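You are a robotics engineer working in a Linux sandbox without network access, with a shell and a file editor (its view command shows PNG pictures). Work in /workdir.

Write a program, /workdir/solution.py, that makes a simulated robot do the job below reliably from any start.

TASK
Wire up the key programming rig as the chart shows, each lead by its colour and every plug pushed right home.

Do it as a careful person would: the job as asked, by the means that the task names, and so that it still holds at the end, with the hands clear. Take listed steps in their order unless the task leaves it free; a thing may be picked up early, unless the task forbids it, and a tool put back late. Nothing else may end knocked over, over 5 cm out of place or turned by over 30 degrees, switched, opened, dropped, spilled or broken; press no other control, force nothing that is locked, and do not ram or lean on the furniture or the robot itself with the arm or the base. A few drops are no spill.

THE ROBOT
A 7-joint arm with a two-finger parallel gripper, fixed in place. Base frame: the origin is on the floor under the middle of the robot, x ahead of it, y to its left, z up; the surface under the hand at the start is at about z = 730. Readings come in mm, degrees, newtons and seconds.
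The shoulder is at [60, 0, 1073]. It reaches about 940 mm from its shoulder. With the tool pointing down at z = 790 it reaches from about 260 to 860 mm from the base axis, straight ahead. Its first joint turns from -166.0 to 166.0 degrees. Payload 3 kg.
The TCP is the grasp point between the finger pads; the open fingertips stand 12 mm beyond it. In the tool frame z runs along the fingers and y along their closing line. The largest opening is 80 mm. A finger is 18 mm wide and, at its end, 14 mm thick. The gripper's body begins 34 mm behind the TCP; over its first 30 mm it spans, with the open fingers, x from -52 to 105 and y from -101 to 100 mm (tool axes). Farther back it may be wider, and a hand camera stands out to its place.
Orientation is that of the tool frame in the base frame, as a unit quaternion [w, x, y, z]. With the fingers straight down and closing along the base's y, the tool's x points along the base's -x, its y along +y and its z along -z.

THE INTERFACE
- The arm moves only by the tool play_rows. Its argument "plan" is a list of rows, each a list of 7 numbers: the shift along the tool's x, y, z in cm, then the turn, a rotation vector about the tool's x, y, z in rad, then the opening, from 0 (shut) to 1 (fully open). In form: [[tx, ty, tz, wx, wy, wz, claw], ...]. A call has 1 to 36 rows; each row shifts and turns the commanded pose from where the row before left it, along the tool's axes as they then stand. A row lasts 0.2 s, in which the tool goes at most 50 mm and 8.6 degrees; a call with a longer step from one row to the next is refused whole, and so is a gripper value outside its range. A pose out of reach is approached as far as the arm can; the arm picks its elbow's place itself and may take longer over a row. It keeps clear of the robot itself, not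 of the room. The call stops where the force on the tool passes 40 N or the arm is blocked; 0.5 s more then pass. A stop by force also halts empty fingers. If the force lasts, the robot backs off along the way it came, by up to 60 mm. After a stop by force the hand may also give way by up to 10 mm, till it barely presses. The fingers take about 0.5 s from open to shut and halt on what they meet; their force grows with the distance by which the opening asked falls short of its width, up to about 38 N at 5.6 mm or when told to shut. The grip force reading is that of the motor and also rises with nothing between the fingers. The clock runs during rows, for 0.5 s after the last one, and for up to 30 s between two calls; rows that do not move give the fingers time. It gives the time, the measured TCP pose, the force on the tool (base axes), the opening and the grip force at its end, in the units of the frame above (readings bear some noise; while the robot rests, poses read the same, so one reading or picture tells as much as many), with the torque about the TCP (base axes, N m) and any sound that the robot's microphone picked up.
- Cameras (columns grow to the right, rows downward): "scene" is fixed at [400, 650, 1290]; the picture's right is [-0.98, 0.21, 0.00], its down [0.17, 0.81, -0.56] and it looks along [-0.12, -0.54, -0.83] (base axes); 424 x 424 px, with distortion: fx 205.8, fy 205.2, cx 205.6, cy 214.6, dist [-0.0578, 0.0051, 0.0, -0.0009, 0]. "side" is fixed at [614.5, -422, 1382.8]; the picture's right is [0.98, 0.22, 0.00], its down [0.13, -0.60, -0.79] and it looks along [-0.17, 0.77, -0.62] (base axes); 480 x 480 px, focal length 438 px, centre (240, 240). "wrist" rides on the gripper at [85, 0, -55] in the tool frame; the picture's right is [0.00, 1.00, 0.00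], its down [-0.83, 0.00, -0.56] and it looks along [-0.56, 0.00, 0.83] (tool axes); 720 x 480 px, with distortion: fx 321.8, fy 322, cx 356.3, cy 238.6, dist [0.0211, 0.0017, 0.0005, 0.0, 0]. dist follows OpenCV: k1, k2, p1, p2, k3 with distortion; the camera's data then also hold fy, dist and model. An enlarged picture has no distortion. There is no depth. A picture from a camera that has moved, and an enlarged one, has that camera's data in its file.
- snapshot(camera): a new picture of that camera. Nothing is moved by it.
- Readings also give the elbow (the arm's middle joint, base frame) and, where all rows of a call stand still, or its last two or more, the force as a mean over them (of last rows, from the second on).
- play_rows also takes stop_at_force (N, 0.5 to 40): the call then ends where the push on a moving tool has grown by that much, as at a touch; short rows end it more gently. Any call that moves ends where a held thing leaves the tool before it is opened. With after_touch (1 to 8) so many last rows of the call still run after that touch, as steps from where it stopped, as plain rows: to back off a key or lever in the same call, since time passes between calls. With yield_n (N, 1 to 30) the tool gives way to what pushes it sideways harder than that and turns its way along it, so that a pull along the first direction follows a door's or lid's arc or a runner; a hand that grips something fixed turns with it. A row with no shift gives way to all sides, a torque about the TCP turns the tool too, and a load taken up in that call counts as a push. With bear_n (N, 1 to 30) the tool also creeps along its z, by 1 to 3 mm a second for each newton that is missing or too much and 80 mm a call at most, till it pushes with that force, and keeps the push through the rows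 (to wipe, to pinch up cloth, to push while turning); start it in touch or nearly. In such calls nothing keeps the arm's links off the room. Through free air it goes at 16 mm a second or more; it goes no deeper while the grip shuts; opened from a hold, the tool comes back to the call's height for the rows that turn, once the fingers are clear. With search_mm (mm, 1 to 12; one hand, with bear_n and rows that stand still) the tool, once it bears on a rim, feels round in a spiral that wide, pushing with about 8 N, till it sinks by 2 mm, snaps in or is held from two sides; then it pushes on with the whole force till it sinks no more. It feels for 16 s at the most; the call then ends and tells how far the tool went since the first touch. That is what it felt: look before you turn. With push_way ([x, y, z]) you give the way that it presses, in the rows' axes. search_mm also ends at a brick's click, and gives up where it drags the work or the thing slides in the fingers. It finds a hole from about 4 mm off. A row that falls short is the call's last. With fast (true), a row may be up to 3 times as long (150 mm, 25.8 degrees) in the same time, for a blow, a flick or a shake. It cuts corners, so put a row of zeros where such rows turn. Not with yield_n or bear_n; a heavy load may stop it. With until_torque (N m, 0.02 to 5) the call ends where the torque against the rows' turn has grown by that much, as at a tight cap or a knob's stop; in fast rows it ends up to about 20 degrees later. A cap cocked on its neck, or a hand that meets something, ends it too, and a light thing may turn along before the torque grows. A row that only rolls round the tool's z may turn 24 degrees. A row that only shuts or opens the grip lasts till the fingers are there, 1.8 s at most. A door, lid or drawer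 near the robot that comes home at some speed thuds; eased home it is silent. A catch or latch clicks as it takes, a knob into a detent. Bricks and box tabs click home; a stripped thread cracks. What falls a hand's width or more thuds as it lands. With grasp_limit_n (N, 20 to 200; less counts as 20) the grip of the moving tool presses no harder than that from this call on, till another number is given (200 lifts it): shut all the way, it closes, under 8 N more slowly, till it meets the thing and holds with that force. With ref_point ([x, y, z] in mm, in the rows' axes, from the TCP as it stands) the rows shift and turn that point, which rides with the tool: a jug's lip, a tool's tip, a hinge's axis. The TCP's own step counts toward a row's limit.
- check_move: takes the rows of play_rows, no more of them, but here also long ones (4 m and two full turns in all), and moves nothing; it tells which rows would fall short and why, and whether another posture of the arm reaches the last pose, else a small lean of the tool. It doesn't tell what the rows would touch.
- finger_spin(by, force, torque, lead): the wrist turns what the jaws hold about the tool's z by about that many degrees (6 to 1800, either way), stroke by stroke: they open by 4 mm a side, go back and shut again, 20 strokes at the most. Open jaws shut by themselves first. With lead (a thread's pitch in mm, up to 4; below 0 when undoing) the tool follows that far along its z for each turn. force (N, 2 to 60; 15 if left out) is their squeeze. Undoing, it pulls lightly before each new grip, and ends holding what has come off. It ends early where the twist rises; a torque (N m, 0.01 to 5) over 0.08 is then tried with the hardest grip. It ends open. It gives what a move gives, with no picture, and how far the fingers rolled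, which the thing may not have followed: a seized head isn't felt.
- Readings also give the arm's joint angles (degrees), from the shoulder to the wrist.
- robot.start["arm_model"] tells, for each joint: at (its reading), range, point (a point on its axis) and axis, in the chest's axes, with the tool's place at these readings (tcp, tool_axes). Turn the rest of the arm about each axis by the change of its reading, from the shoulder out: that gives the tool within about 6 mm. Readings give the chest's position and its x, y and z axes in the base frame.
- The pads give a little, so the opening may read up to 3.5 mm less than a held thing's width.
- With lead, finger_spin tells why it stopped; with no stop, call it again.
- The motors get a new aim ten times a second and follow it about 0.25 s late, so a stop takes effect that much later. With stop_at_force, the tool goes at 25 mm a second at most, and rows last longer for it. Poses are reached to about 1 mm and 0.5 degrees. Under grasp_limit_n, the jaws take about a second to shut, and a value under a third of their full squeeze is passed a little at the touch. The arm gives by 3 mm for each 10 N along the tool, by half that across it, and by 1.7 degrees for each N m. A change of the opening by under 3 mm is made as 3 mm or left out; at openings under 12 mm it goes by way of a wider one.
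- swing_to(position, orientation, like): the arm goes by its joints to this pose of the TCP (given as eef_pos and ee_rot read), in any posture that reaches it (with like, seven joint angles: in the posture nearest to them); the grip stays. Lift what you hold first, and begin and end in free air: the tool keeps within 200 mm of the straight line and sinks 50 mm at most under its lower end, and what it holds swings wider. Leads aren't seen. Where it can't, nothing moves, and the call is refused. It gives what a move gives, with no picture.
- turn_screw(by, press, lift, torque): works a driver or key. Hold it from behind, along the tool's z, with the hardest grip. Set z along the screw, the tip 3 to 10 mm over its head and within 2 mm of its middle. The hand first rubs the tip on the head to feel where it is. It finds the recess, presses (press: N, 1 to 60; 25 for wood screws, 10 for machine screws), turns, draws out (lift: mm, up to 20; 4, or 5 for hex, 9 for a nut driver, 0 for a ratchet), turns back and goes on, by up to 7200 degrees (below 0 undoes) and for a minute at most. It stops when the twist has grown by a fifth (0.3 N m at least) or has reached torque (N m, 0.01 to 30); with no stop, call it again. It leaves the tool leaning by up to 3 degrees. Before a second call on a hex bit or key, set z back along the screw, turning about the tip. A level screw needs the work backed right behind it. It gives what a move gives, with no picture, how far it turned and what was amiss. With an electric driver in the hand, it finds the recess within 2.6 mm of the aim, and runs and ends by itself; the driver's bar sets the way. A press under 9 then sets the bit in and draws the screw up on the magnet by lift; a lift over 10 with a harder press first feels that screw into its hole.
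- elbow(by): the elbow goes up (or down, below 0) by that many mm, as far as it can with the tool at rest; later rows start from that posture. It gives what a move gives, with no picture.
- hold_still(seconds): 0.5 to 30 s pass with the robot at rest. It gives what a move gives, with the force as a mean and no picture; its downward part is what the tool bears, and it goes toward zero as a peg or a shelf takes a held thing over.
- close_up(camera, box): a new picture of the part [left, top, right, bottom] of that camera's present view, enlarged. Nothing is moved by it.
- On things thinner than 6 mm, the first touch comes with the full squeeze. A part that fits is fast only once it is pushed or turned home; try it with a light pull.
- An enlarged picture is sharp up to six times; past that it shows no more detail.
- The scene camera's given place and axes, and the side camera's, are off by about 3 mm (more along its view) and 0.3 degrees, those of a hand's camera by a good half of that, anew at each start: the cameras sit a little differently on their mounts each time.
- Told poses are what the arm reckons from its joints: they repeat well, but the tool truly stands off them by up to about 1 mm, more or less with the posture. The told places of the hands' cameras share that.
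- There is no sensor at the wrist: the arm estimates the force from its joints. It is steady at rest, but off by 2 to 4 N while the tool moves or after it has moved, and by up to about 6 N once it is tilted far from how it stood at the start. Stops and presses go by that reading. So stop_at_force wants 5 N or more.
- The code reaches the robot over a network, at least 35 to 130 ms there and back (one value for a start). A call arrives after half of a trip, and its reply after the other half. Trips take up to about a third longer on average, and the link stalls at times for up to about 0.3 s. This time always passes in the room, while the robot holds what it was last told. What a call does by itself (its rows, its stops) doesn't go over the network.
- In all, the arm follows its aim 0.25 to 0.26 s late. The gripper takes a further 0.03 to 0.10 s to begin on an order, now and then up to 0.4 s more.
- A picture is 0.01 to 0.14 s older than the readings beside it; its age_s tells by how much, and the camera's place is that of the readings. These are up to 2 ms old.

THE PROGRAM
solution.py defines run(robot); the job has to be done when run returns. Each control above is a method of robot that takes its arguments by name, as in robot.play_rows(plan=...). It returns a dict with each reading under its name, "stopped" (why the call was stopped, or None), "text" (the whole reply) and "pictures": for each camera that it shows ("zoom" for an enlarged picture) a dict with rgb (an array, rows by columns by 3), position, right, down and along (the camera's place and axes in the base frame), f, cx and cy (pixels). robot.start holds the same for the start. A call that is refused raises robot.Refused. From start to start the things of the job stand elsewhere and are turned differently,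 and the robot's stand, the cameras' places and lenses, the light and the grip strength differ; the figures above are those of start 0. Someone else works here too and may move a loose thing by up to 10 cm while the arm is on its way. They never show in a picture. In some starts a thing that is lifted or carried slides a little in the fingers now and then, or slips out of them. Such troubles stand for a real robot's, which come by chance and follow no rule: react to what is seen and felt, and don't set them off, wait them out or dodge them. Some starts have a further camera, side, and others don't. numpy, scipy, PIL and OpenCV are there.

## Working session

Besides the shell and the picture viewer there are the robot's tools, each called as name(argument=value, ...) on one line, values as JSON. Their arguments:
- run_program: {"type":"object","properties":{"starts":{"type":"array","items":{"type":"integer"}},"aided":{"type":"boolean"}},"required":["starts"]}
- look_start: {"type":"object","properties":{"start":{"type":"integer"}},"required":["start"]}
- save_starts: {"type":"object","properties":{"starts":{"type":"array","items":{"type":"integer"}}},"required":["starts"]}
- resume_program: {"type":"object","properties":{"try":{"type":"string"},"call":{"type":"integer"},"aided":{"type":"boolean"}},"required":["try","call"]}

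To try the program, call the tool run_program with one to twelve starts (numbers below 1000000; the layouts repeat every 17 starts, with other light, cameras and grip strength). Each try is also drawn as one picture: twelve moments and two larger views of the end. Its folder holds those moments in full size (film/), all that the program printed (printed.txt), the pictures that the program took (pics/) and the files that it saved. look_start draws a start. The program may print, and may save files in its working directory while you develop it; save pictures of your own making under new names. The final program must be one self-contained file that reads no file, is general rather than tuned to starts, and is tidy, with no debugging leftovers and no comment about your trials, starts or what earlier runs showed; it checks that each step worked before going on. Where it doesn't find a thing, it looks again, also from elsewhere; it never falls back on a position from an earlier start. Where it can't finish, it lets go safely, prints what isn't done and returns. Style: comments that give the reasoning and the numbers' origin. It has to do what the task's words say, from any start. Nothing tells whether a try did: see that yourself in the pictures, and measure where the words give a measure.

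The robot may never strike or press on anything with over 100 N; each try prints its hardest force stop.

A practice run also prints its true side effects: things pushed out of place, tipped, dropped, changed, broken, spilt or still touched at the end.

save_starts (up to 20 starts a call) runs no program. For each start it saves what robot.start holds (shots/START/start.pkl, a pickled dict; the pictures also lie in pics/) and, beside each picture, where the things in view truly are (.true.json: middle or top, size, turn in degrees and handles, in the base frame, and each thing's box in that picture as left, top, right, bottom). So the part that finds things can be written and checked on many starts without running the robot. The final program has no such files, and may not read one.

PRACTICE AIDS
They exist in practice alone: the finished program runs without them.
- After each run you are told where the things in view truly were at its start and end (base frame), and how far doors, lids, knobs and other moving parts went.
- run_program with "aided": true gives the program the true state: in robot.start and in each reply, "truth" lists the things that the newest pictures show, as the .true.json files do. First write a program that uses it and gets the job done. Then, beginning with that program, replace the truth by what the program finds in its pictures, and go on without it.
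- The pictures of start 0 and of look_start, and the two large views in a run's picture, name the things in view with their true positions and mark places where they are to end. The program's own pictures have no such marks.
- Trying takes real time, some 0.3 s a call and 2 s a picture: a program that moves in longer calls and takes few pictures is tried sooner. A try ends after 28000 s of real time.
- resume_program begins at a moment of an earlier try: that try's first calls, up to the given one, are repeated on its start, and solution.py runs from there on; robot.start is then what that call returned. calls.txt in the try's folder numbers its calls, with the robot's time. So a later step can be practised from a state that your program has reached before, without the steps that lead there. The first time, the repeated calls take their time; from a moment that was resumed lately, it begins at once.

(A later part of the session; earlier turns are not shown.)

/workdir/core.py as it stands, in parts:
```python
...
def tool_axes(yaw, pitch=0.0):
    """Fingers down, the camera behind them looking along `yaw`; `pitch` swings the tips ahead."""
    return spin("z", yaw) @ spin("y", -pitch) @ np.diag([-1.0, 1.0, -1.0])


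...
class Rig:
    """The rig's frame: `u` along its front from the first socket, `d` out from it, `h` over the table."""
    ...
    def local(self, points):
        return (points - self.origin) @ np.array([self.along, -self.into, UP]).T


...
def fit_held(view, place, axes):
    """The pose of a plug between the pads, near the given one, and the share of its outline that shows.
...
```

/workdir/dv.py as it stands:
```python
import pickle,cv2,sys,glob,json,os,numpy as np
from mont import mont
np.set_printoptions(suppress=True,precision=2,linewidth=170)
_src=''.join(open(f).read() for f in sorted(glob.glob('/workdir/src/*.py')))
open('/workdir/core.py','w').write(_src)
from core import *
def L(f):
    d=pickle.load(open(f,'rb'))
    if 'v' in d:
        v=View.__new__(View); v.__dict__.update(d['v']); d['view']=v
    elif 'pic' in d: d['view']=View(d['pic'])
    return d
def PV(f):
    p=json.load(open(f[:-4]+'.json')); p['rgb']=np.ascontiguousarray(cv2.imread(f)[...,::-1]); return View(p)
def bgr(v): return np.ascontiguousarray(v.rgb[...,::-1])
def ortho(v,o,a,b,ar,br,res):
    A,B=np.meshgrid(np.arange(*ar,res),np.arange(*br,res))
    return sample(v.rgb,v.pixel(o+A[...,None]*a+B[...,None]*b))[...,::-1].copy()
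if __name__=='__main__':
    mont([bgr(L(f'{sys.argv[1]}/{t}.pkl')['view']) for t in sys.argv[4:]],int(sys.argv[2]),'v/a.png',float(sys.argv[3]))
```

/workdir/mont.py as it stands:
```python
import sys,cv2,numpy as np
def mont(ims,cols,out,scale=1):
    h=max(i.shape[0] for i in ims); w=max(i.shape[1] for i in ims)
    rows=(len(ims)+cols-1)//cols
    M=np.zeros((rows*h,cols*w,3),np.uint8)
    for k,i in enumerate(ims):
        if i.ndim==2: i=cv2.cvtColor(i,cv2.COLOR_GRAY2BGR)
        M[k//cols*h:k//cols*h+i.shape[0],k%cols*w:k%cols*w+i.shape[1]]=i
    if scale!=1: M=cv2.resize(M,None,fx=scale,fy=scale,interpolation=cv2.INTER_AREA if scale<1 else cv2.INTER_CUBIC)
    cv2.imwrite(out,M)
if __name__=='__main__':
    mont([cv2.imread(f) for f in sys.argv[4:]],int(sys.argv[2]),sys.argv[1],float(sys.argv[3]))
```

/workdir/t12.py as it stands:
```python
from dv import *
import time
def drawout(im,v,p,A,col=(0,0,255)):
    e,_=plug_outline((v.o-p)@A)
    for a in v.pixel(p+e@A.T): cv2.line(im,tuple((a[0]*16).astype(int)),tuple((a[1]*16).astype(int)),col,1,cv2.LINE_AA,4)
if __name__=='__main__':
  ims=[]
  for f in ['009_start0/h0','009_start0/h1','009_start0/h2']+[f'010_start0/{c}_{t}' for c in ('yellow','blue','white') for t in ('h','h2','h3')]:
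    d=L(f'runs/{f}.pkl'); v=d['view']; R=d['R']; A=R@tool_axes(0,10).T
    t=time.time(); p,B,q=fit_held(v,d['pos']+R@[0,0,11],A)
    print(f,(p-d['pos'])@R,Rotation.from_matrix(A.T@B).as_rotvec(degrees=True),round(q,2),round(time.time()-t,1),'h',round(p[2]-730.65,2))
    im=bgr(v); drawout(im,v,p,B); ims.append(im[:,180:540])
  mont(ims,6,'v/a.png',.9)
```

View /workdir/v/a.png

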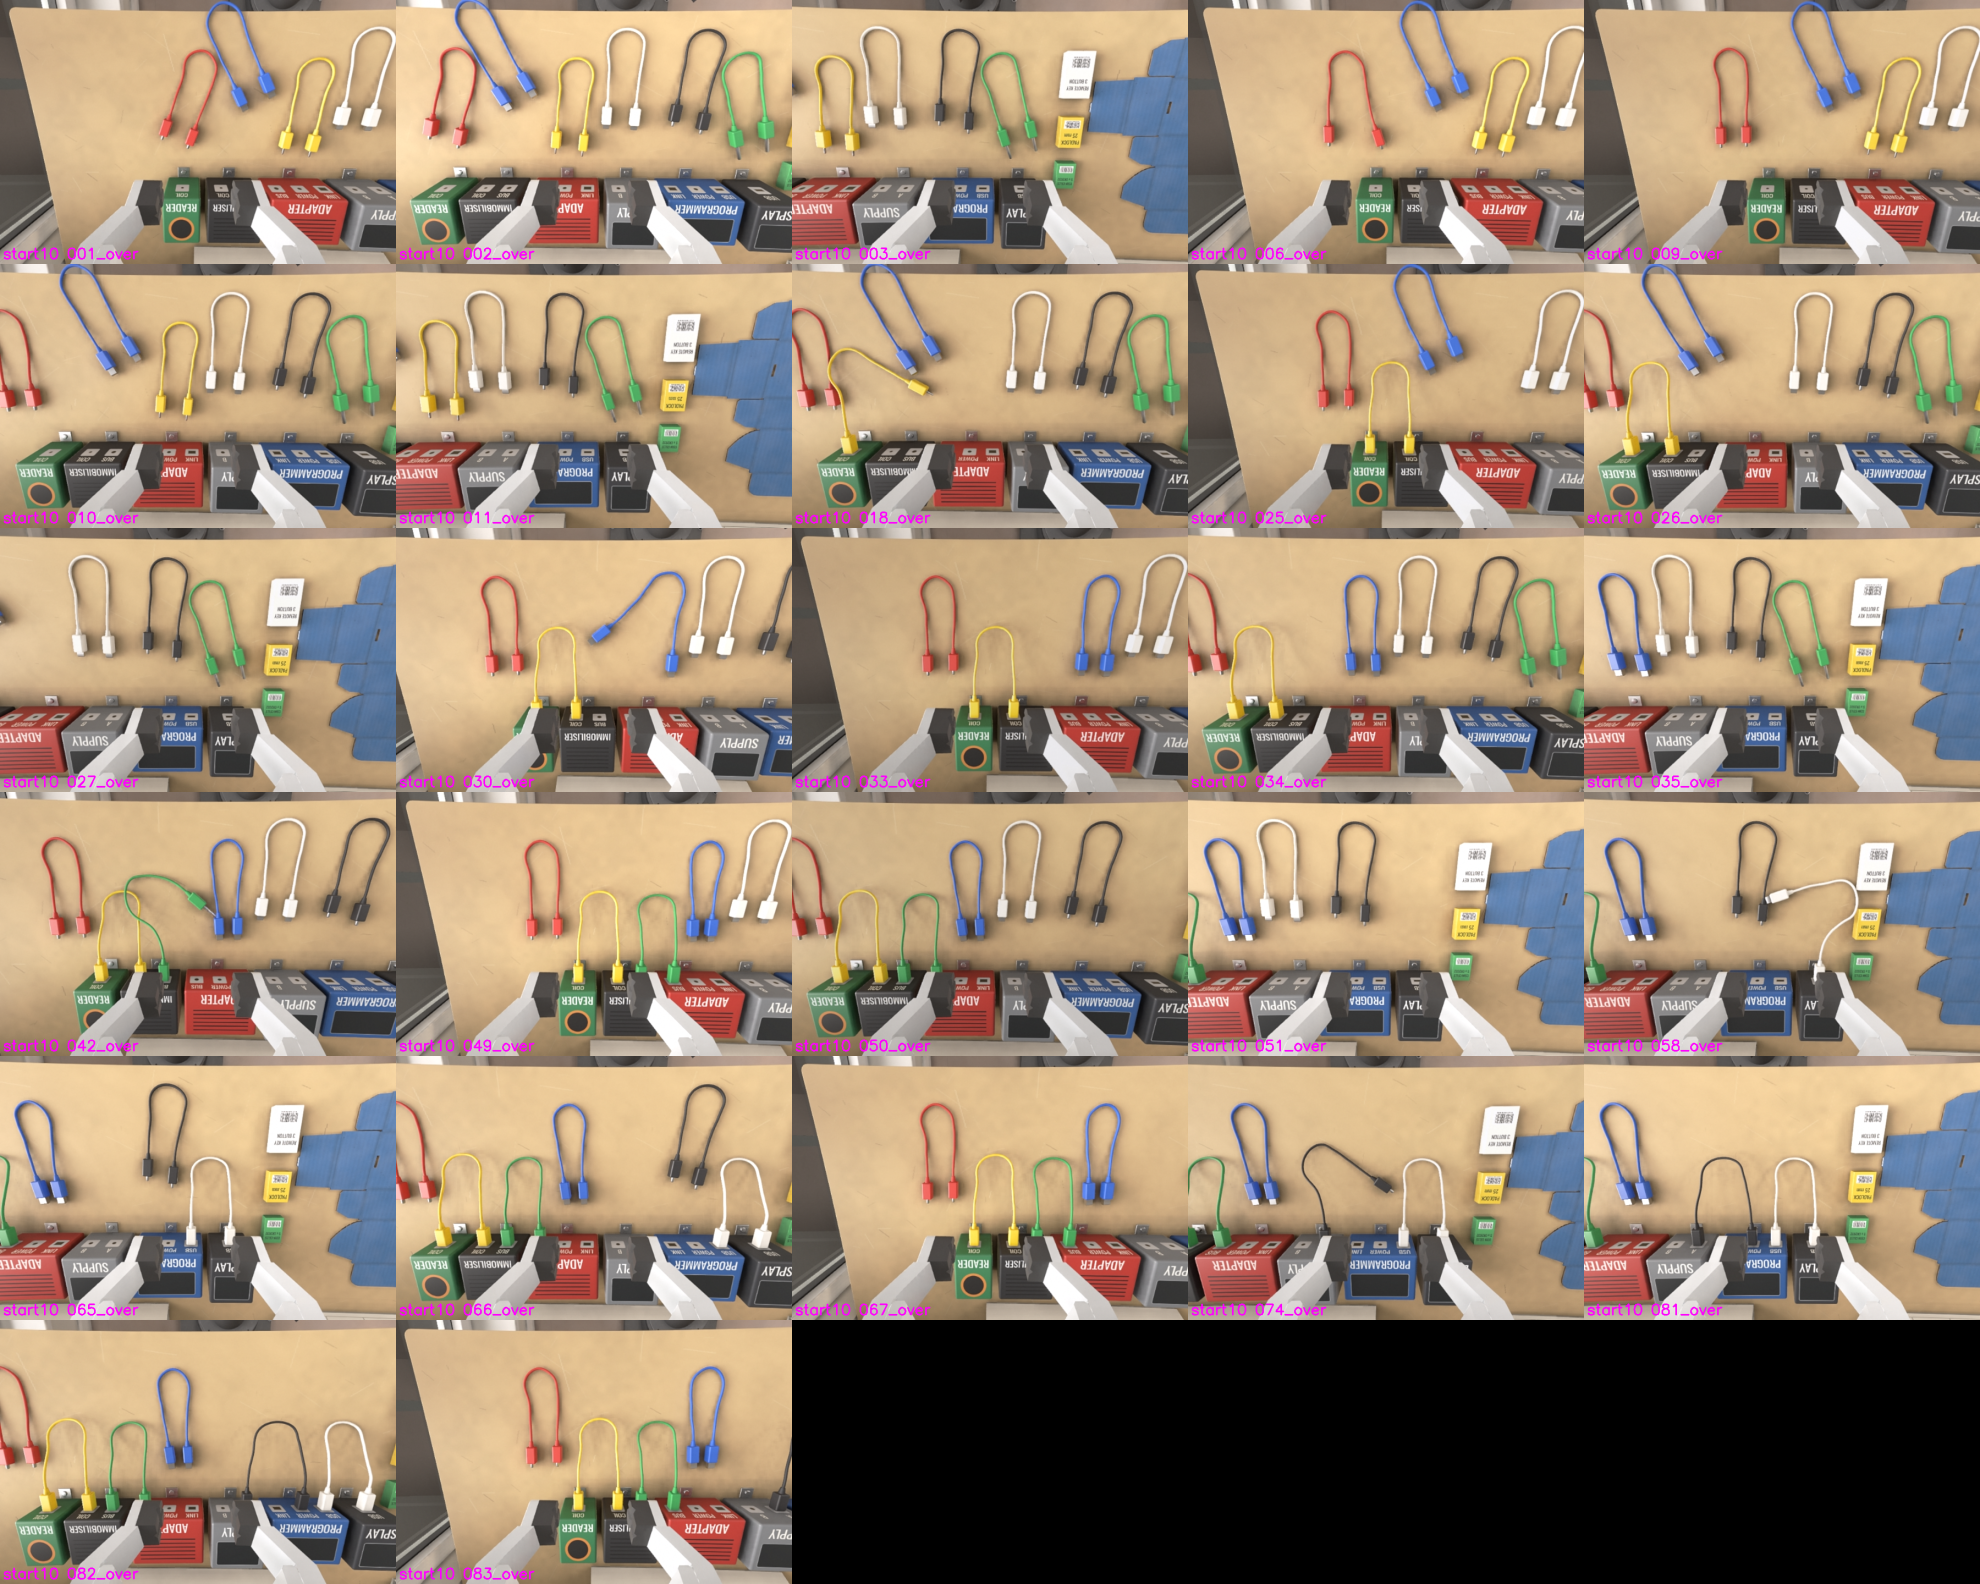

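```bash
cd /workdir && cat > t15.py <<'E'
from dv import *
from t12 import drawout
fs=sorted(f for r in sys.argv[1].split(',') for p in sys.argv[3:] for f in glob.glob(f'runs/{r}/*_{p}.pkl'))
ims=[]
for f in fs:
    d=L(f); h=d['held']
    if sys.argv[2]!='all' and h['colour'] not in sys.argv[2]: continue
    v=d['view']; R=d['R']; A=R@tool_axes(0,h['pitch']).T
    p,B,q=fit_held(v,d['pos']+R@h['offset'],A); rig=Rig(d['rig']['origin'],d['rig']['yaw'])
    t=B[:,0]@R
    print(f[5:],h['colour'],h['offset'],(p-d['pos'])@R,round(np.degrees(np.arctan2(t[2],-t[0])),1),round(q,2),'loc',rig.local(p) if 'hole' not in d else rig.local(p)-rig.local(d['hole']))
    im=bgr(v)
    if h['colour']=='black': im=cv2.convertScaleAbs(im,alpha=1.6)
    drawout(im,v,p,B); cv2.putText(im,f[9:-4],(185,470),0,.6,(255,0,255),2); ims.append(im[:,180:540])
mont(ims[:18],6,'v/a.png',.9)
E
python3 t15.py 013_start10 all h0 in >/tmp/o; cat /tmp/o;  python3 t15.py 013_start10 black h0 hand in
```

```text
013_start10/005_h0.pkl red [-1.17 -0.    9.75] [-2.78  0.57  9.59] 9.6 0.77 loc [596.5  104.25   8.03]
013_start10/008_h0.pkl red [-1.45  0.    9.79] [-3.25 -0.02  9.53] 9.7 0.75 loc [561.23  85.44   8.16]
013_start10/013_h0.pkl yellow [-1.32 -0.   10.  ] [-0.72  0.16  9.31] 9.6 0.83 loc [367.3   81.37   8.17]
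013_start10/016_in.pkl yellow [-1.07  0.37  9.25] [-0.59  0.23  9.46] 9.4 0.9 loc [-0.01 14.57 -0.43]
013_start10/020_h0.pkl yellow [-1.08  0.    9.45] [-2.2  -0.32  9.35] 10.1 0.85 loc [446.52 111.63   7.89]
013_start10/023_in.pkl yellow [-2.43  0.25  9.26] [-1.97  0.36  9.31] 9.7 0.83 loc [-0.27 14.56 -0.53]
013_start10/029_h0.pkl blue [-1.46 -0.    9.82] [-3.86  0.11  9.8 ] 10.0 0.83 loc [415.58 186.36   8.04]
013_start10/032_h0.pkl blue [-1.51  0.   10.22] [-3.01  0.69 10.31] 8.9 0.79 loc [448.95 146.7    7.77]
013_start10/037_h0.pkl green [-1.86 -0.    9.97] [-4.21  0.12  9.98] 9.9 0.76 loc [30.82 86.5   7.99]
013_start10/040_in.pkl green [-4.62  0.4  10.13] [-4.41  0.33  9.89] 6.9 0.85 loc [ 0.08 14.47 -0.19]
013_start10/044_h0.pkl green [-1.33 -0.    9.69] [-2.3  -0.27  9.66] 10.3 0.8 loc [392.1  138.85   7.81]
013_start10/047_in.pkl green [-2.61  0.3   9.31] [-2.46  0.28  9.57] 9.6 0.85 loc [-0.05 14.44 -0.49]
013_start10/053_h0.pkl white [-1.67 -0.   10.16] [-1.22  0.29  9.58] 9.6 0.92 loc [222.13 125.63   8.09]
013_start10/056_in.pkl white [-1.39  0.14  9.52] [-1.56  0.17  9.72] 9.6 0.9 loc [-0.16 14.52 -0.37]
013_start10/060_h0.pkl white [-0.83  0.    9.71] [2.35 0.83 8.54] 9.8 0.85 loc [ 72.05 148.59   8.19]
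013_start10/063_in.pkl white [1.49 0.27 8.95] [1.29 0.39 8.94] 9.7 0.88 loc [-0.45 14.07 -0.42]
013_start10/069_h0.pkl black [-1.63  0.   10.05] [-0.14  0.62  9.26] 10.3 0.77 loc [148.61 132.94   8.12]
013_start10/072_in.pkl black [-0.72  0.44  9.52] [-0.58  0.14  9.41] 10.5 0.79 loc [-0.06 13.74 -0.54]
013_start10/076_h0.pkl black [ 1.3  -0.    9.43] [-0.58 -0.35  9.83] 9.9 0.81 loc [106.78 103.31   7.53]
013_start10/079_in.pkl black [-1.01  0.26  8.77] [-0.04  0.39  9.43] 7.7 0.75 loc [-0.01 15.51  0.67]
013_start10/069_h0.pkl black [-1.63  0.   10.05] [-0.14  0.62  9.26] 10.3 0.77 loc [148.61 132.94   8.12]
013_start10/070_hand.pkl black [-1.63  0.   10.05] [-0.72  0.44  9.52] 9.7 0.83 loc [210.51  73.39  42.26]
013_start10/072_in.pkl black [-0.72  0.44  9.52] [-0.58  0.14  9.41] 10.5 0.79 loc [-0.06 13.74 -0.54]
013_start10/076_h0.pkl black [ 1.3  -0.    9.43] [-0.58 -0.35  9.83] 9.9 0.81 loc [106.78 103.31   7.53]
013_start10/077_hand.pkl black [ 1.3  -0.    9.43] [-1.01  0.26  8.77] 3.4 0.64 loc [111.59  69.92  43.95]
013_start10/079_in.pkl black [-1.01  0.26  8.77] [-0.04  0.39  9.43] 7.7 0.75 loc [-0.01 15.51  0.67]
```

View /workdir/v/a.png

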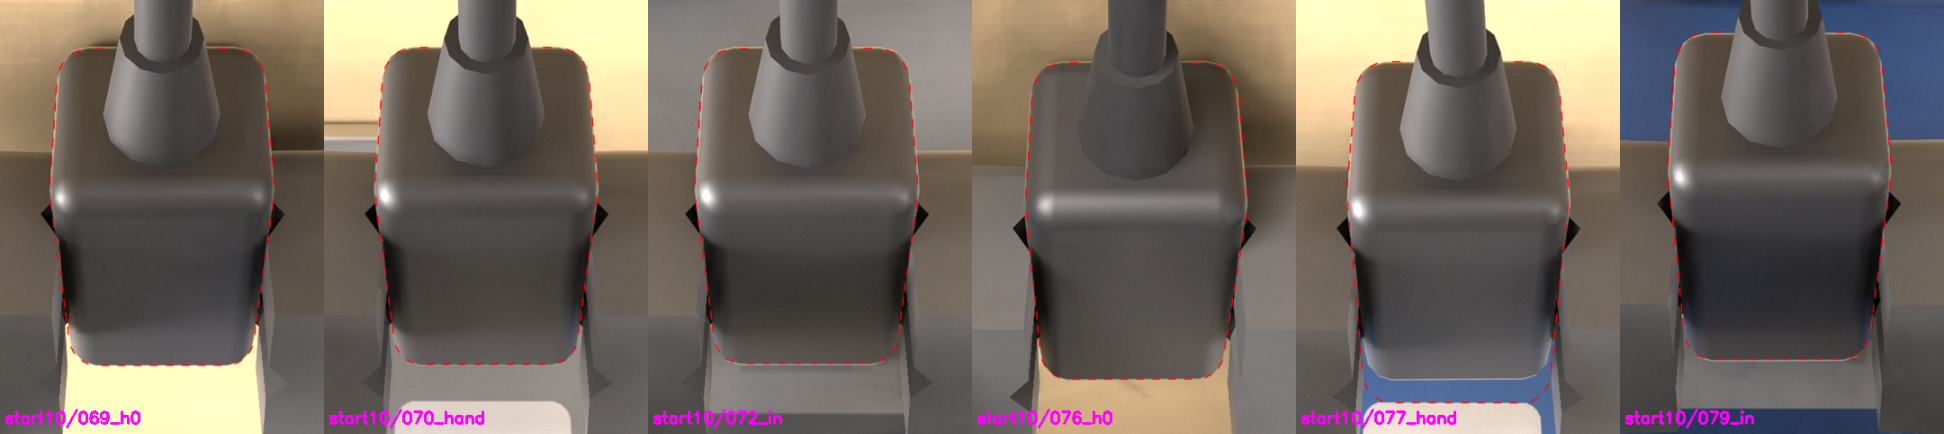

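```bash
cd /workdir && cat mk.sh dev.py && cat src/a_base.py src/b_rig.py
```

```text
#!/bin/bash
# dev build; with "final", the DEV lines are left out
cd /workdir
if [ "$1" = final ]; then cat src/*.py | grep -v '# DEV' > solution.py; else cat src/*.py dev.py $1 > solution.py; fi
python3 -m py_compile solution.py


import pickle as _pk, time as _tm
_log=open('log.txt','a'); _n=[0]; _t0=_tm.time()
def _f(x):
    if isinstance(x,(float,np.floating)): return round(float(x),2)
    if isinstance(x,np.ndarray): return np.round(x,1)
    if isinstance(x,dict): return {k:_f(v) for k,v in x.items()}
    if isinstance(x,(list,tuple)): return [_f(v) for v in x]
    return x
def log(*a):
    print(*[_f(x) for x in a],file=_log,flush=True)
np.set_printoptions(suppress=True,linewidth=200)
def dump(tag,view,arm,**k):
    _n[0]+=1; log(f'   [{_n[0]:03d}_{tag}] t',arm.state['time'],'real',round(_tm.time()-_t0))
    _pk.dump(dict(v=dict(view.__dict__),pos=arm.place,R=arm.axes,mount=arm.mount_error,state={a:b for a,b in arm.state.items() if a!='pictures'},**k),open(f'{_n[0]:03d}_{tag}.pkl','wb'))
def extra(s):
    return [l for l in s['text'].split('\n') if l.split(':')[0] not in ('time','eef_pos','ee_rot','force','torque','opening','grip_force','joint angles','elbow','chest position','chest axes','mean force') and not l.startswith('joints allow')]
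def rep(arm,tag=''):
    s=arm.state
    log('  ',tag,'e',np.round(arm.place-arm.aim,1),'F',s['force'],'o',s['opening'],s['grip_force'],'j',[round(j) for j in s['joint angles']],extra(s))
import cv2
import numpy as np
from scipy import ndimage
from scipy.optimize import least_squares
from scipy.spatial import ConvexHull
from scipy.spatial.transform import Rotation

UP = np.array([0.0, 0.0, 1.0])
SHOULDER = np.array([60.0, 0.0, 1073.0])


class Trouble(Exception):
    """A step did not work; the message says which."""


def spin(axis, degrees):
    return Rotation.from_euler(axis, degrees, degrees=True).as_matrix()


def heading(degrees):
    return spin("z", degrees)[:, 0]


def wrap(degrees):
    return (degrees + 180.0) % 360.0 - 180.0


def tool_axes(yaw, pitch=0.0):
    """Fingers down, the camera behind them looking along `yaw`; `pitch` swings the tips ahead."""
    return spin("z", yaw) @ spin("y", -pitch) @ np.diag([-1.0, 1.0, -1.0])


class View:
    """A picture with its camera. `o` is the camera's place, the rows of `M` are its axes."""

    def __init__(self, pic):
        self.rgb = pic["rgb"]
        self.o = np.array(pic["position"], float)
        left, _, right = np.linalg.svd(np.array([pic["right"], pic["down"], pic["along"]], float))
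        self.M = left @ right
        self.K = np.array([[pic["f"], 0, pic["cx"]], [0, pic.get("fy", pic["f"]), pic["cy"]], [0, 0, 1.0]])
        self.dist = np.array(pic.get("dist", np.zeros(5)), float)

    def pixel(self, points):
        """Where points show; those far outside the view get a pixel outside the picture."""
        c = (np.asarray(points, float) - self.o) @ self.M.T
        ahead = c[..., 2] > 0.4 * np.linalg.norm(c, axis=-1)
        depth = np.where(ahead, c[..., 2], 1e9)
        x, y = c[..., 0] / depth, c[..., 1] / depth
        r2 = x * x + y * y
        k1, k2, p1, p2, k3 = self.dist
        gain = 1 + r2 * (k1 + r2 * (k2 + r2 * k3))
        col = (x * gain + 2 * p1 * x * y + p2 * (r2 + 2 * x * x)) * self.K[0, 0] + self.K[0, 2]
        row = (y * gain + 2 * p2 * x * y + p1 * (r2 + 2 * y * y)) * self.K[1, 1] + self.K[1, 2]
        return np.where(ahead[..., None], np.stack([col, row], -1), -999.0)

    def rays(self, pixels):
        flat = cv2.undistortPoints(np.asarray(pixels, float).reshape(-1, 1, 2), self.K, self.dist).reshape(-1, 2)
        way = np.c_[flat, np.ones(len(flat))] @ self.M
        return way / np.linalg.norm(way, axis=1, keepdims=True)

    def shows(self, pixels, margin=0):
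        rows, cols = self.rgb.shape[:2]
        return np.all((pixels >= margin) & (pixels <= np.array([cols, rows]) - 1 - margin), axis=-1)


def sample(image, pixels):
    """Values of an image at an (a, b, 2) array of pixels; zero outside it."""
    pixels = np.asarray(pixels, np.float32)
    return cv2.remap(image, pixels[..., 0], pixels[..., 1], cv2.INTER_LINEAR)


def edge_lines(view, ends, inside):
    """Middle, half length vector and outward normal, in pixels, of straight edges (n, 2, 3)."""
    pixels = view.pixel(ends)
    middle, half = pixels.mean(1), (pixels[:, 1] - pixels[:, 0]) / 2
    normal = half[:, ::-1] * [1, -1] / (np.linalg.norm(half, axis=1, keepdims=True) + 1e-9)
    normal *= np.sign(np.sum((middle - view.pixel(inside)) * normal, 1, keepdims=True))
    return middle, half, normal


def edge_profiles(image, middle, half, normal, reach):
    """The picture across each edge, inside first, as the mean along it: (n, 2 reach + 1, channels)."""
    along = np.linspace(-1, 1, 12)[None, :, None, None]
    across = np.arange(-reach, reach + 1)[None, None, :, None]
    pixels = middle[:, None, None] + along * half[:, None, None] + across * normal[:, None, None]
    values = sample(image, pixels.reshape(-1, 2 * reach + 1, 2))
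    return values.reshape(len(middle), 12, 2 * reach + 1, -1).mean(1)


def peak(response):
    """Place of each row's maximum from the row's middle, to a fraction of a pixel, and its height."""
    rows = np.arange(len(response))
    top = np.clip(response.argmax(1), 1, response.shape[1] - 2)
    before, at, after = (response[rows, top + k] for k in (-1, 0, 1))
    shift = np.clip((after - before) / 2 / np.maximum(2 * at - before - after, 1e-6), -1, 1)
    return top + shift - (response.shape[1] - 1) / 2, at


def light_to_dark(profiles):
    return -ndimage.gaussian_filter1d(profiles.min(2), 1.2, axis=1, order=1, mode="nearest")


def fit_outline(views, outline, place, axes, reaches, spread, contrast=light_to_dark):
    """Moves a thing until its edges lie on those in the pictures: its place, axes and the edges' misses.

    outline(eye) gives the edges (n, 2, 3) that show from `eye` and a point inside each, in the
    thing's own frame. `spread` is how far it may be from the given pose (three times mm, three
    times degrees). The search narrows through `reaches` (mm). A miss is 1 mm at most.
    """
    def posed(x, points):
        return place + (x[:3] + Rotation.from_rotvec(x[3:], degrees=True).apply(points.reshape(-1, 3))
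                        ).reshape(points.shape) @ axes.T

    x = np.zeros(6)
    for reach in reaches:
        seen = []
        for view in views:
            eye = Rotation.from_rotvec(x[3:], degrees=True).inv().apply((view.o - place) @ axes - x[:3])
            ends, inside = outline(eye) if callable(outline) else outline[view]
            middle, half, normal = edge_lines(view, posed(x, ends), posed(x, inside))
            scale = view.K[0, 0] / ((posed(x, ends).mean((0, 1)) - view.o) @ view.M[2])
            profiles = edge_profiles(view.rgb.astype(np.float32), middle, half, normal, int(reach * scale) + 3)
            offset, height = peak(contrast(profiles))
            # An edge of under 1.5 grey levels a pixel is grain.
            seen.append((view, ends, inside, middle + offset[:, None] * normal, scale,
                         (height > 1.5) & view.shows(middle, 4)))
        clear = np.concatenate([entry[-1] for entry in seen])

        def misses(x):
            result = []
            for view, ends, inside, found, scale, _ in seen:
                middle, _, normal = edge_lines(view, posed(x, ends), posed(x, inside))
                result.append(np.sum((found - middle) * normal, 1) / scale)
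            return np.concatenate(result)

        def cost(x):
            miss = misses(x)[clear] / (reach / 6)
            return np.r_[np.sign(miss) * np.sqrt(np.log1p(miss ** 2)), x / spread]

        x = least_squares(cost, x, x_scale=np.minimum(spread, 1)).x
    turned = axes @ Rotation.from_rotvec(x[3:], degrees=True).as_matrix()
    return place + axes @ x[:3], turned, np.where(clear, np.minimum(np.abs(misses(x)), 1), 1)


def after_row(place, axes, row):
    return place + axes @ row[:3] * 10, axes @ Rotation.from_rotvec(row[3:6]).as_matrix()


def bearing(place):
    return np.degrees(np.arctan2(place[1] - SHOULDER[1], place[0] - SHOULDER[0]))


class Arm:
    """Moves given as (place, yaw, pitch) in the base frame, and the hand camera."""

    def __init__(self, robot):
        self.robot = robot
        self.state = robot.start
        self.claw = min(1.0, self.state["opening"] / 80)
        self.aim, self.aim_axes = self.place, self.axes
        self.mount_error = np.zeros(3)
        self.heard = ""
        self.lens = View(robot.start["pictures"]["wrist"])

    @property
    def place(self):
        return np.array(self.state["eef_pos"], float)

    @property
    def axes(self):
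        w, x, y, z = self.state["ee_rot"]
        return Rotation.from_quat([x, y, z, w]).as_matrix()

    @property
    def force(self):
        return np.array(self.state["force"], float)

    @property
    def pose(self):
        """The commanded pose."""
        yaw = np.degrees(np.arctan2(-self.aim_axes[0, 1], self.aim_axes[1, 1]))
        return self.aim, yaw, np.degrees(np.arcsin(-self.aim_axes[2, 0]))

    def rows(self, poses, step):
        """Rows from the commanded pose through `poses`, at most `step` mm and 8 degrees each.

        The hand turns the way that never points it back at the shoulder, where the last joint ends.
        The robot rounds what it is sent, so each row is rounded here and the next makes up for it.
        """
        marks = [np.r_[place, bearing(place) + wrap(yaw - bearing(place)), pitch]
                 for place, yaw, pitch in (self.pose, *poses)]
        place, axes, rows = self.aim, self.aim_axes, []
        for start, goal in zip(marks, marks[1:]):
            way = goal - start
            count = int(np.ceil(max(np.linalg.norm(way[:3]) / step, np.linalg.norm(way[3:]) / 7.5, 1)))
            for mark in np.linspace(start, goal, count + 1)[1:]:
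                turn = Rotation.from_matrix(axes.T @ tool_axes(*mark[3:])).as_rotvec()
                turn *= min(1, 0.145 / (np.linalg.norm(turn) + 1e-9))
                rows.append(np.r_[np.round((mark[:3] - place) @ axes / 10, 2), np.round(turn, 3), self.claw].tolist())
                place, axes = after_row(place, axes, rows[-1])
        return rows

    def play(self, rows, **options):
        """Runs rows and keeps track of the commanded pose. True if all of them were reached."""
        self.heard = ""
        for first in range(0, len(rows), 36):
            part = rows[first:first + 36]
            self.state = self.robot.play_rows(plan=part, **options)
            self.heard += " ".join(line for line in self.state["text"].splitlines() if line.startswith("heard"))
            if self.state["stopped"] or "out of reach" in self.state["text"]:
                self.aim, self.aim_axes = self.place, self.axes
                return False
            for row in part:
                self.aim, self.aim_axes = after_row(self.aim, self.aim_axes, row)
        return True

    def move(self, *poses, step=45, **options):
        return self.play(self.rows(poses, step), **options)

    def rise(self, by, **options):
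        place, yaw, pitch = self.pose
        return self.move((place + by * UP, yaw, pitch), **options)

    def reaches(self, pose):
        return "fall short" not in self.robot.check_move(plan=self.rows([pose], 1e3))["text"]

    def grip(self, opening, **options):
        self.claw = opening / 80
        self.play([[0, 0, 0, 0, 0, 0, self.claw]], **options)

    def look(self, at=None, zoom=1):
        """A hand-camera view, enlarged about the point `at` if one is given."""
        if at is None:
            view = View(self.robot.snapshot(camera="wrist")["pictures"]["wrist"])
        else:
            size = np.array(self.lens.rgb.shape[1::-1])
            half = size / zoom / 2
            middle = np.clip(self.camera().pixel(at), half, size - half)
            box = [int(round(x)) for x in (*(middle - half), *(middle + half))]
            view = View(self.robot.close_up(camera="wrist", box=box)["pictures"]["zoom"])
        view.o = view.o + self.axes @ self.mount_error
        return view

    def camera(self):
        """The hand camera as it stands now, without taking a picture."""
        self.lens.o = self.place + self.axes @ (CAMERA_PLACE + self.mount_error)
        self.lens.M = CAMERA_AXES @ self.axes.T
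        return self.lens


CAMERA_PLACE = np.array([85.0, 0.0, -55.0])
CAMERA_AXES = np.array([[0, 1, 0], [-0.8264, 0, -0.5631], [-0.5631, 0, 0.8264]])


def rig_guesses(views, table):
    """Likely (first socket, heading) pairs, best first, from the blue, red and green cases in a row."""
    cell = 10
    x, y = np.meshgrid(np.arange(-1000, 1100, cell), np.arange(-1000, 1000, cell))
    points = np.stack([x, y, np.full(x.shape, table + 65)], -1).astype(float)
    total, seen = np.zeros(x.shape + (3,), np.float32), np.zeros(x.shape, np.float32)
    for view in views:
        r, g, b = cv2.split(view.rgb.astype(np.float32) + 8)
        hues = np.stack([(b > 1.35 * r) & (b > 1.1 * g), (r > 1.55 * g) & (r > 1.55 * b),
                         (g > 1.2 * r) & (g > 1.1 * b)], -1)
        pixels = view.pixel(points)
        total += sample(hues.astype(np.float32), pixels)
        seen += view.shows(pixels)
    share = total / np.maximum(seen, 1)[..., None]
    share[np.hypot(x - SHOULDER[0], y) > 930] = 0
    share = cv2.GaussianBlur(share, (0, 0), 2)
    guesses = []
    for yaw in range(0, 360, 3):
        def at(hue, along):
            shift = (along * heading(yaw - 90) + 30 * heading(yaw)) / cell
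            return cv2.warpAffine(share[..., hue], np.array([[1, 0, -shift[0]], [0, 1, -shift[1]]]), x.shape[::-1])
        score = np.cbrt((at(0, 82) + at(0, 142)) * (at(1, 321) + at(1, 381)) * at(2, 565) / 4)
        score *= np.maximum(0, 1 - 2 * (at(0, 231) + at(1, 231) + at(1, 473)))
        best = np.unravel_index(score.argmax(), score.shape)
        guesses.append((score[best], np.array([x[best], y[best], table], float), yaw))
    guesses.sort(key=lambda guess: -guess[0])
    return guesses


# The rig's sockets from left to right: mm along its front, measured from the first.
SOCKETS = np.array([0, 70, 112, 154, 210.4, 252.4, 308.9, 350.9, 392.9, 452.1, 494.1, 565.2])
SOCKET_HEIGHT = 42.4
# The table ends this far in front of the rig.
TABLE_EDGE = 280


class Rig:
    """The rig's frame: `u` along its front from the first socket, `d` out from it, `h` over the table."""

    def __init__(self, origin, yaw):
        self.origin, self.yaw = origin, yaw
        self.along, self.into = heading(yaw - 90), heading(yaw)

    def point(self, u, d, h):
        return self.origin + np.multiply.outer(u, self.along) - np.multiply.outer(d, self.into) + np.multiply.outer(h, UP)

    def local(self, points):
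        return (points - self.origin) @ np.array([self.along, -self.into, UP]).T


def plate_pixels(view):
    """Middles of the socket plates: light convex patches with one dark hole in the centre."""
    light, middles = view.rgb.min(2), []
    for level in range(50, 230, 10):
        outlines, tree = cv2.findContours((light > level).astype(np.uint8), cv2.RETR_CCOMP, cv2.CHAIN_APPROX_NONE)
        for outline, (_, _, child, parent) in zip(outlines, [] if tree is None else tree[0]):
            if parent >= 0 or child < 0 or tree[0][child][0] >= 0:
                continue
            plate, hole = cv2.moments(outline), cv2.moments(outlines[child])
            area = plate["m00"]
            if area < 150 or not 0.02 < hole["m00"] / area < 0.4 or area < 0.93 * cv2.contourArea(cv2.convexHull(outline)):
                continue
            centre, middle = (np.array([m["m10"], m["m01"]]) / m["m00"] for m in (plate, hole))
            if np.linalg.norm(centre - middle) < 0.08 * np.sqrt(area):
                middles.append(middle)
    middles, result = np.array(middles).reshape(-1, 2), []
    while len(middles):
        same = np.linalg.norm(middles - middles[0], axis=1) < 4
        result.append(middles[same].mean(0))
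        middles = middles[~same]
    return np.array(result).reshape(-1, 2)


def fit_rig(views, guess):
    """The rig whose sockets lie on the sight lines to the plates, or None if too few do."""
    lines = [(view.o, ray) for view in views for pixel in plate_pixels(view) for ray in view.rays(pixel)]
    if len(lines) < 12:
        return None
    eyes, rays = np.array(lines).transpose(1, 0, 2)

    def gaps(x):
        to = Rig(x[:3], x[3]).point(SOCKETS, 0, SOCKET_HEIGHT)[None] - eyes[:, None]
        across = np.cross(to, rays[:, None])
        return across[np.arange(len(eyes)), np.linalg.norm(across, axis=2).argmin(1)]

    # The guess may be 20 mm and some degrees off, which is half the sockets' pitch: try several starts.
    starts = [np.r_[Rig(guess.point(282 + u, d, 0), guess.yaw + turn).point(-282, 0, 0), guess.yaw + turn]
              for u in range(-40, 41, 8) for d in range(-40, 41, 10) for turn in range(-9, 10, 3)]
    starts.sort(key=lambda x: np.minimum(np.linalg.norm(gaps(x), axis=1), 12).sum())
    fits = [least_squares(lambda x: gaps(x).ravel(), x, loss="cauchy", f_scale=1.5) for x in starts[:6]]
    best = min(fits, key=lambda fit: fit.cost).x
    return Rig(best[:3], best[3]) if np.sum(np.linalg.norm(gaps(best), axis=1) < 2.5) >= 12 else None


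def pad_edges(side, opening):
    """Where a dark pad meets its white finger, in the tool frame, and points on the white side."""
    y = side * (opening / 2 + 8.3)
    ends = [[[8.75, y, z], [8.75, y, z + 4]] for z in (-4.5, 0)] + [[[x, y, -6], [x - 4, y, -6]] for x in (7, 2.5)]
    return np.array(ends, float), np.array([[8.75, y + 3 * side, 0]] * 2 + [[4, y + 3 * side, -9]] * 2, float)


def calibrate(arm):
    """Finds how the hand camera sits on its mount from its view of the open fingers."""
    arm.mount_error = np.zeros(3)
    shapes = {}
    for side in (-1, 1):
        view = arm.look(arm.place + arm.axes @ [9, side * 49, 3], 4)
        view.o, view.M = CAMERA_PLACE, CAMERA_AXES
        shapes[view] = pad_edges(side, arm.state["opening"])
    shift, _, misses = fit_outline(list(shapes), shapes, np.zeros(3), np.eye(3), [7, 2, 0.7], [20] * 3 + [0.01] * 3)
    if misses.mean() < 0.2:
        arm.mount_error = -shift - [-2.1, 0, 0.5]
    return misses.mean() < 0.2


def fit_socket(view, rig, socket):
    """Where a close view shows a socket, from the edges of its 24 x 22 mm plate; None if it doesn't."""
    sides = [[[0, 12 * s, z], [0, 12 * s, z + 4]] for s in (-1, 1) for z in (-8, -4, 0, 4)]
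    sides += [[[0, y, 11 * s], [0, y + 4, 11 * s]] for s in (-1, 1) for y in (-8, -4, 0, 4)]
    plate = {view: (np.array(sides, float), np.zeros((len(sides), 3)))}
    place, _, misses = fit_outline([view], plate, rig.point(SOCKETS[socket], 0, SOCKET_HEIGHT), spin("z", rig.yaw),
                                   [2.5, 1, 0.6], [0.4, 3, 3, 0.1, 0.1, 0.1])
    return place if np.mean(misses < 0.3) > 0.6 else None
```

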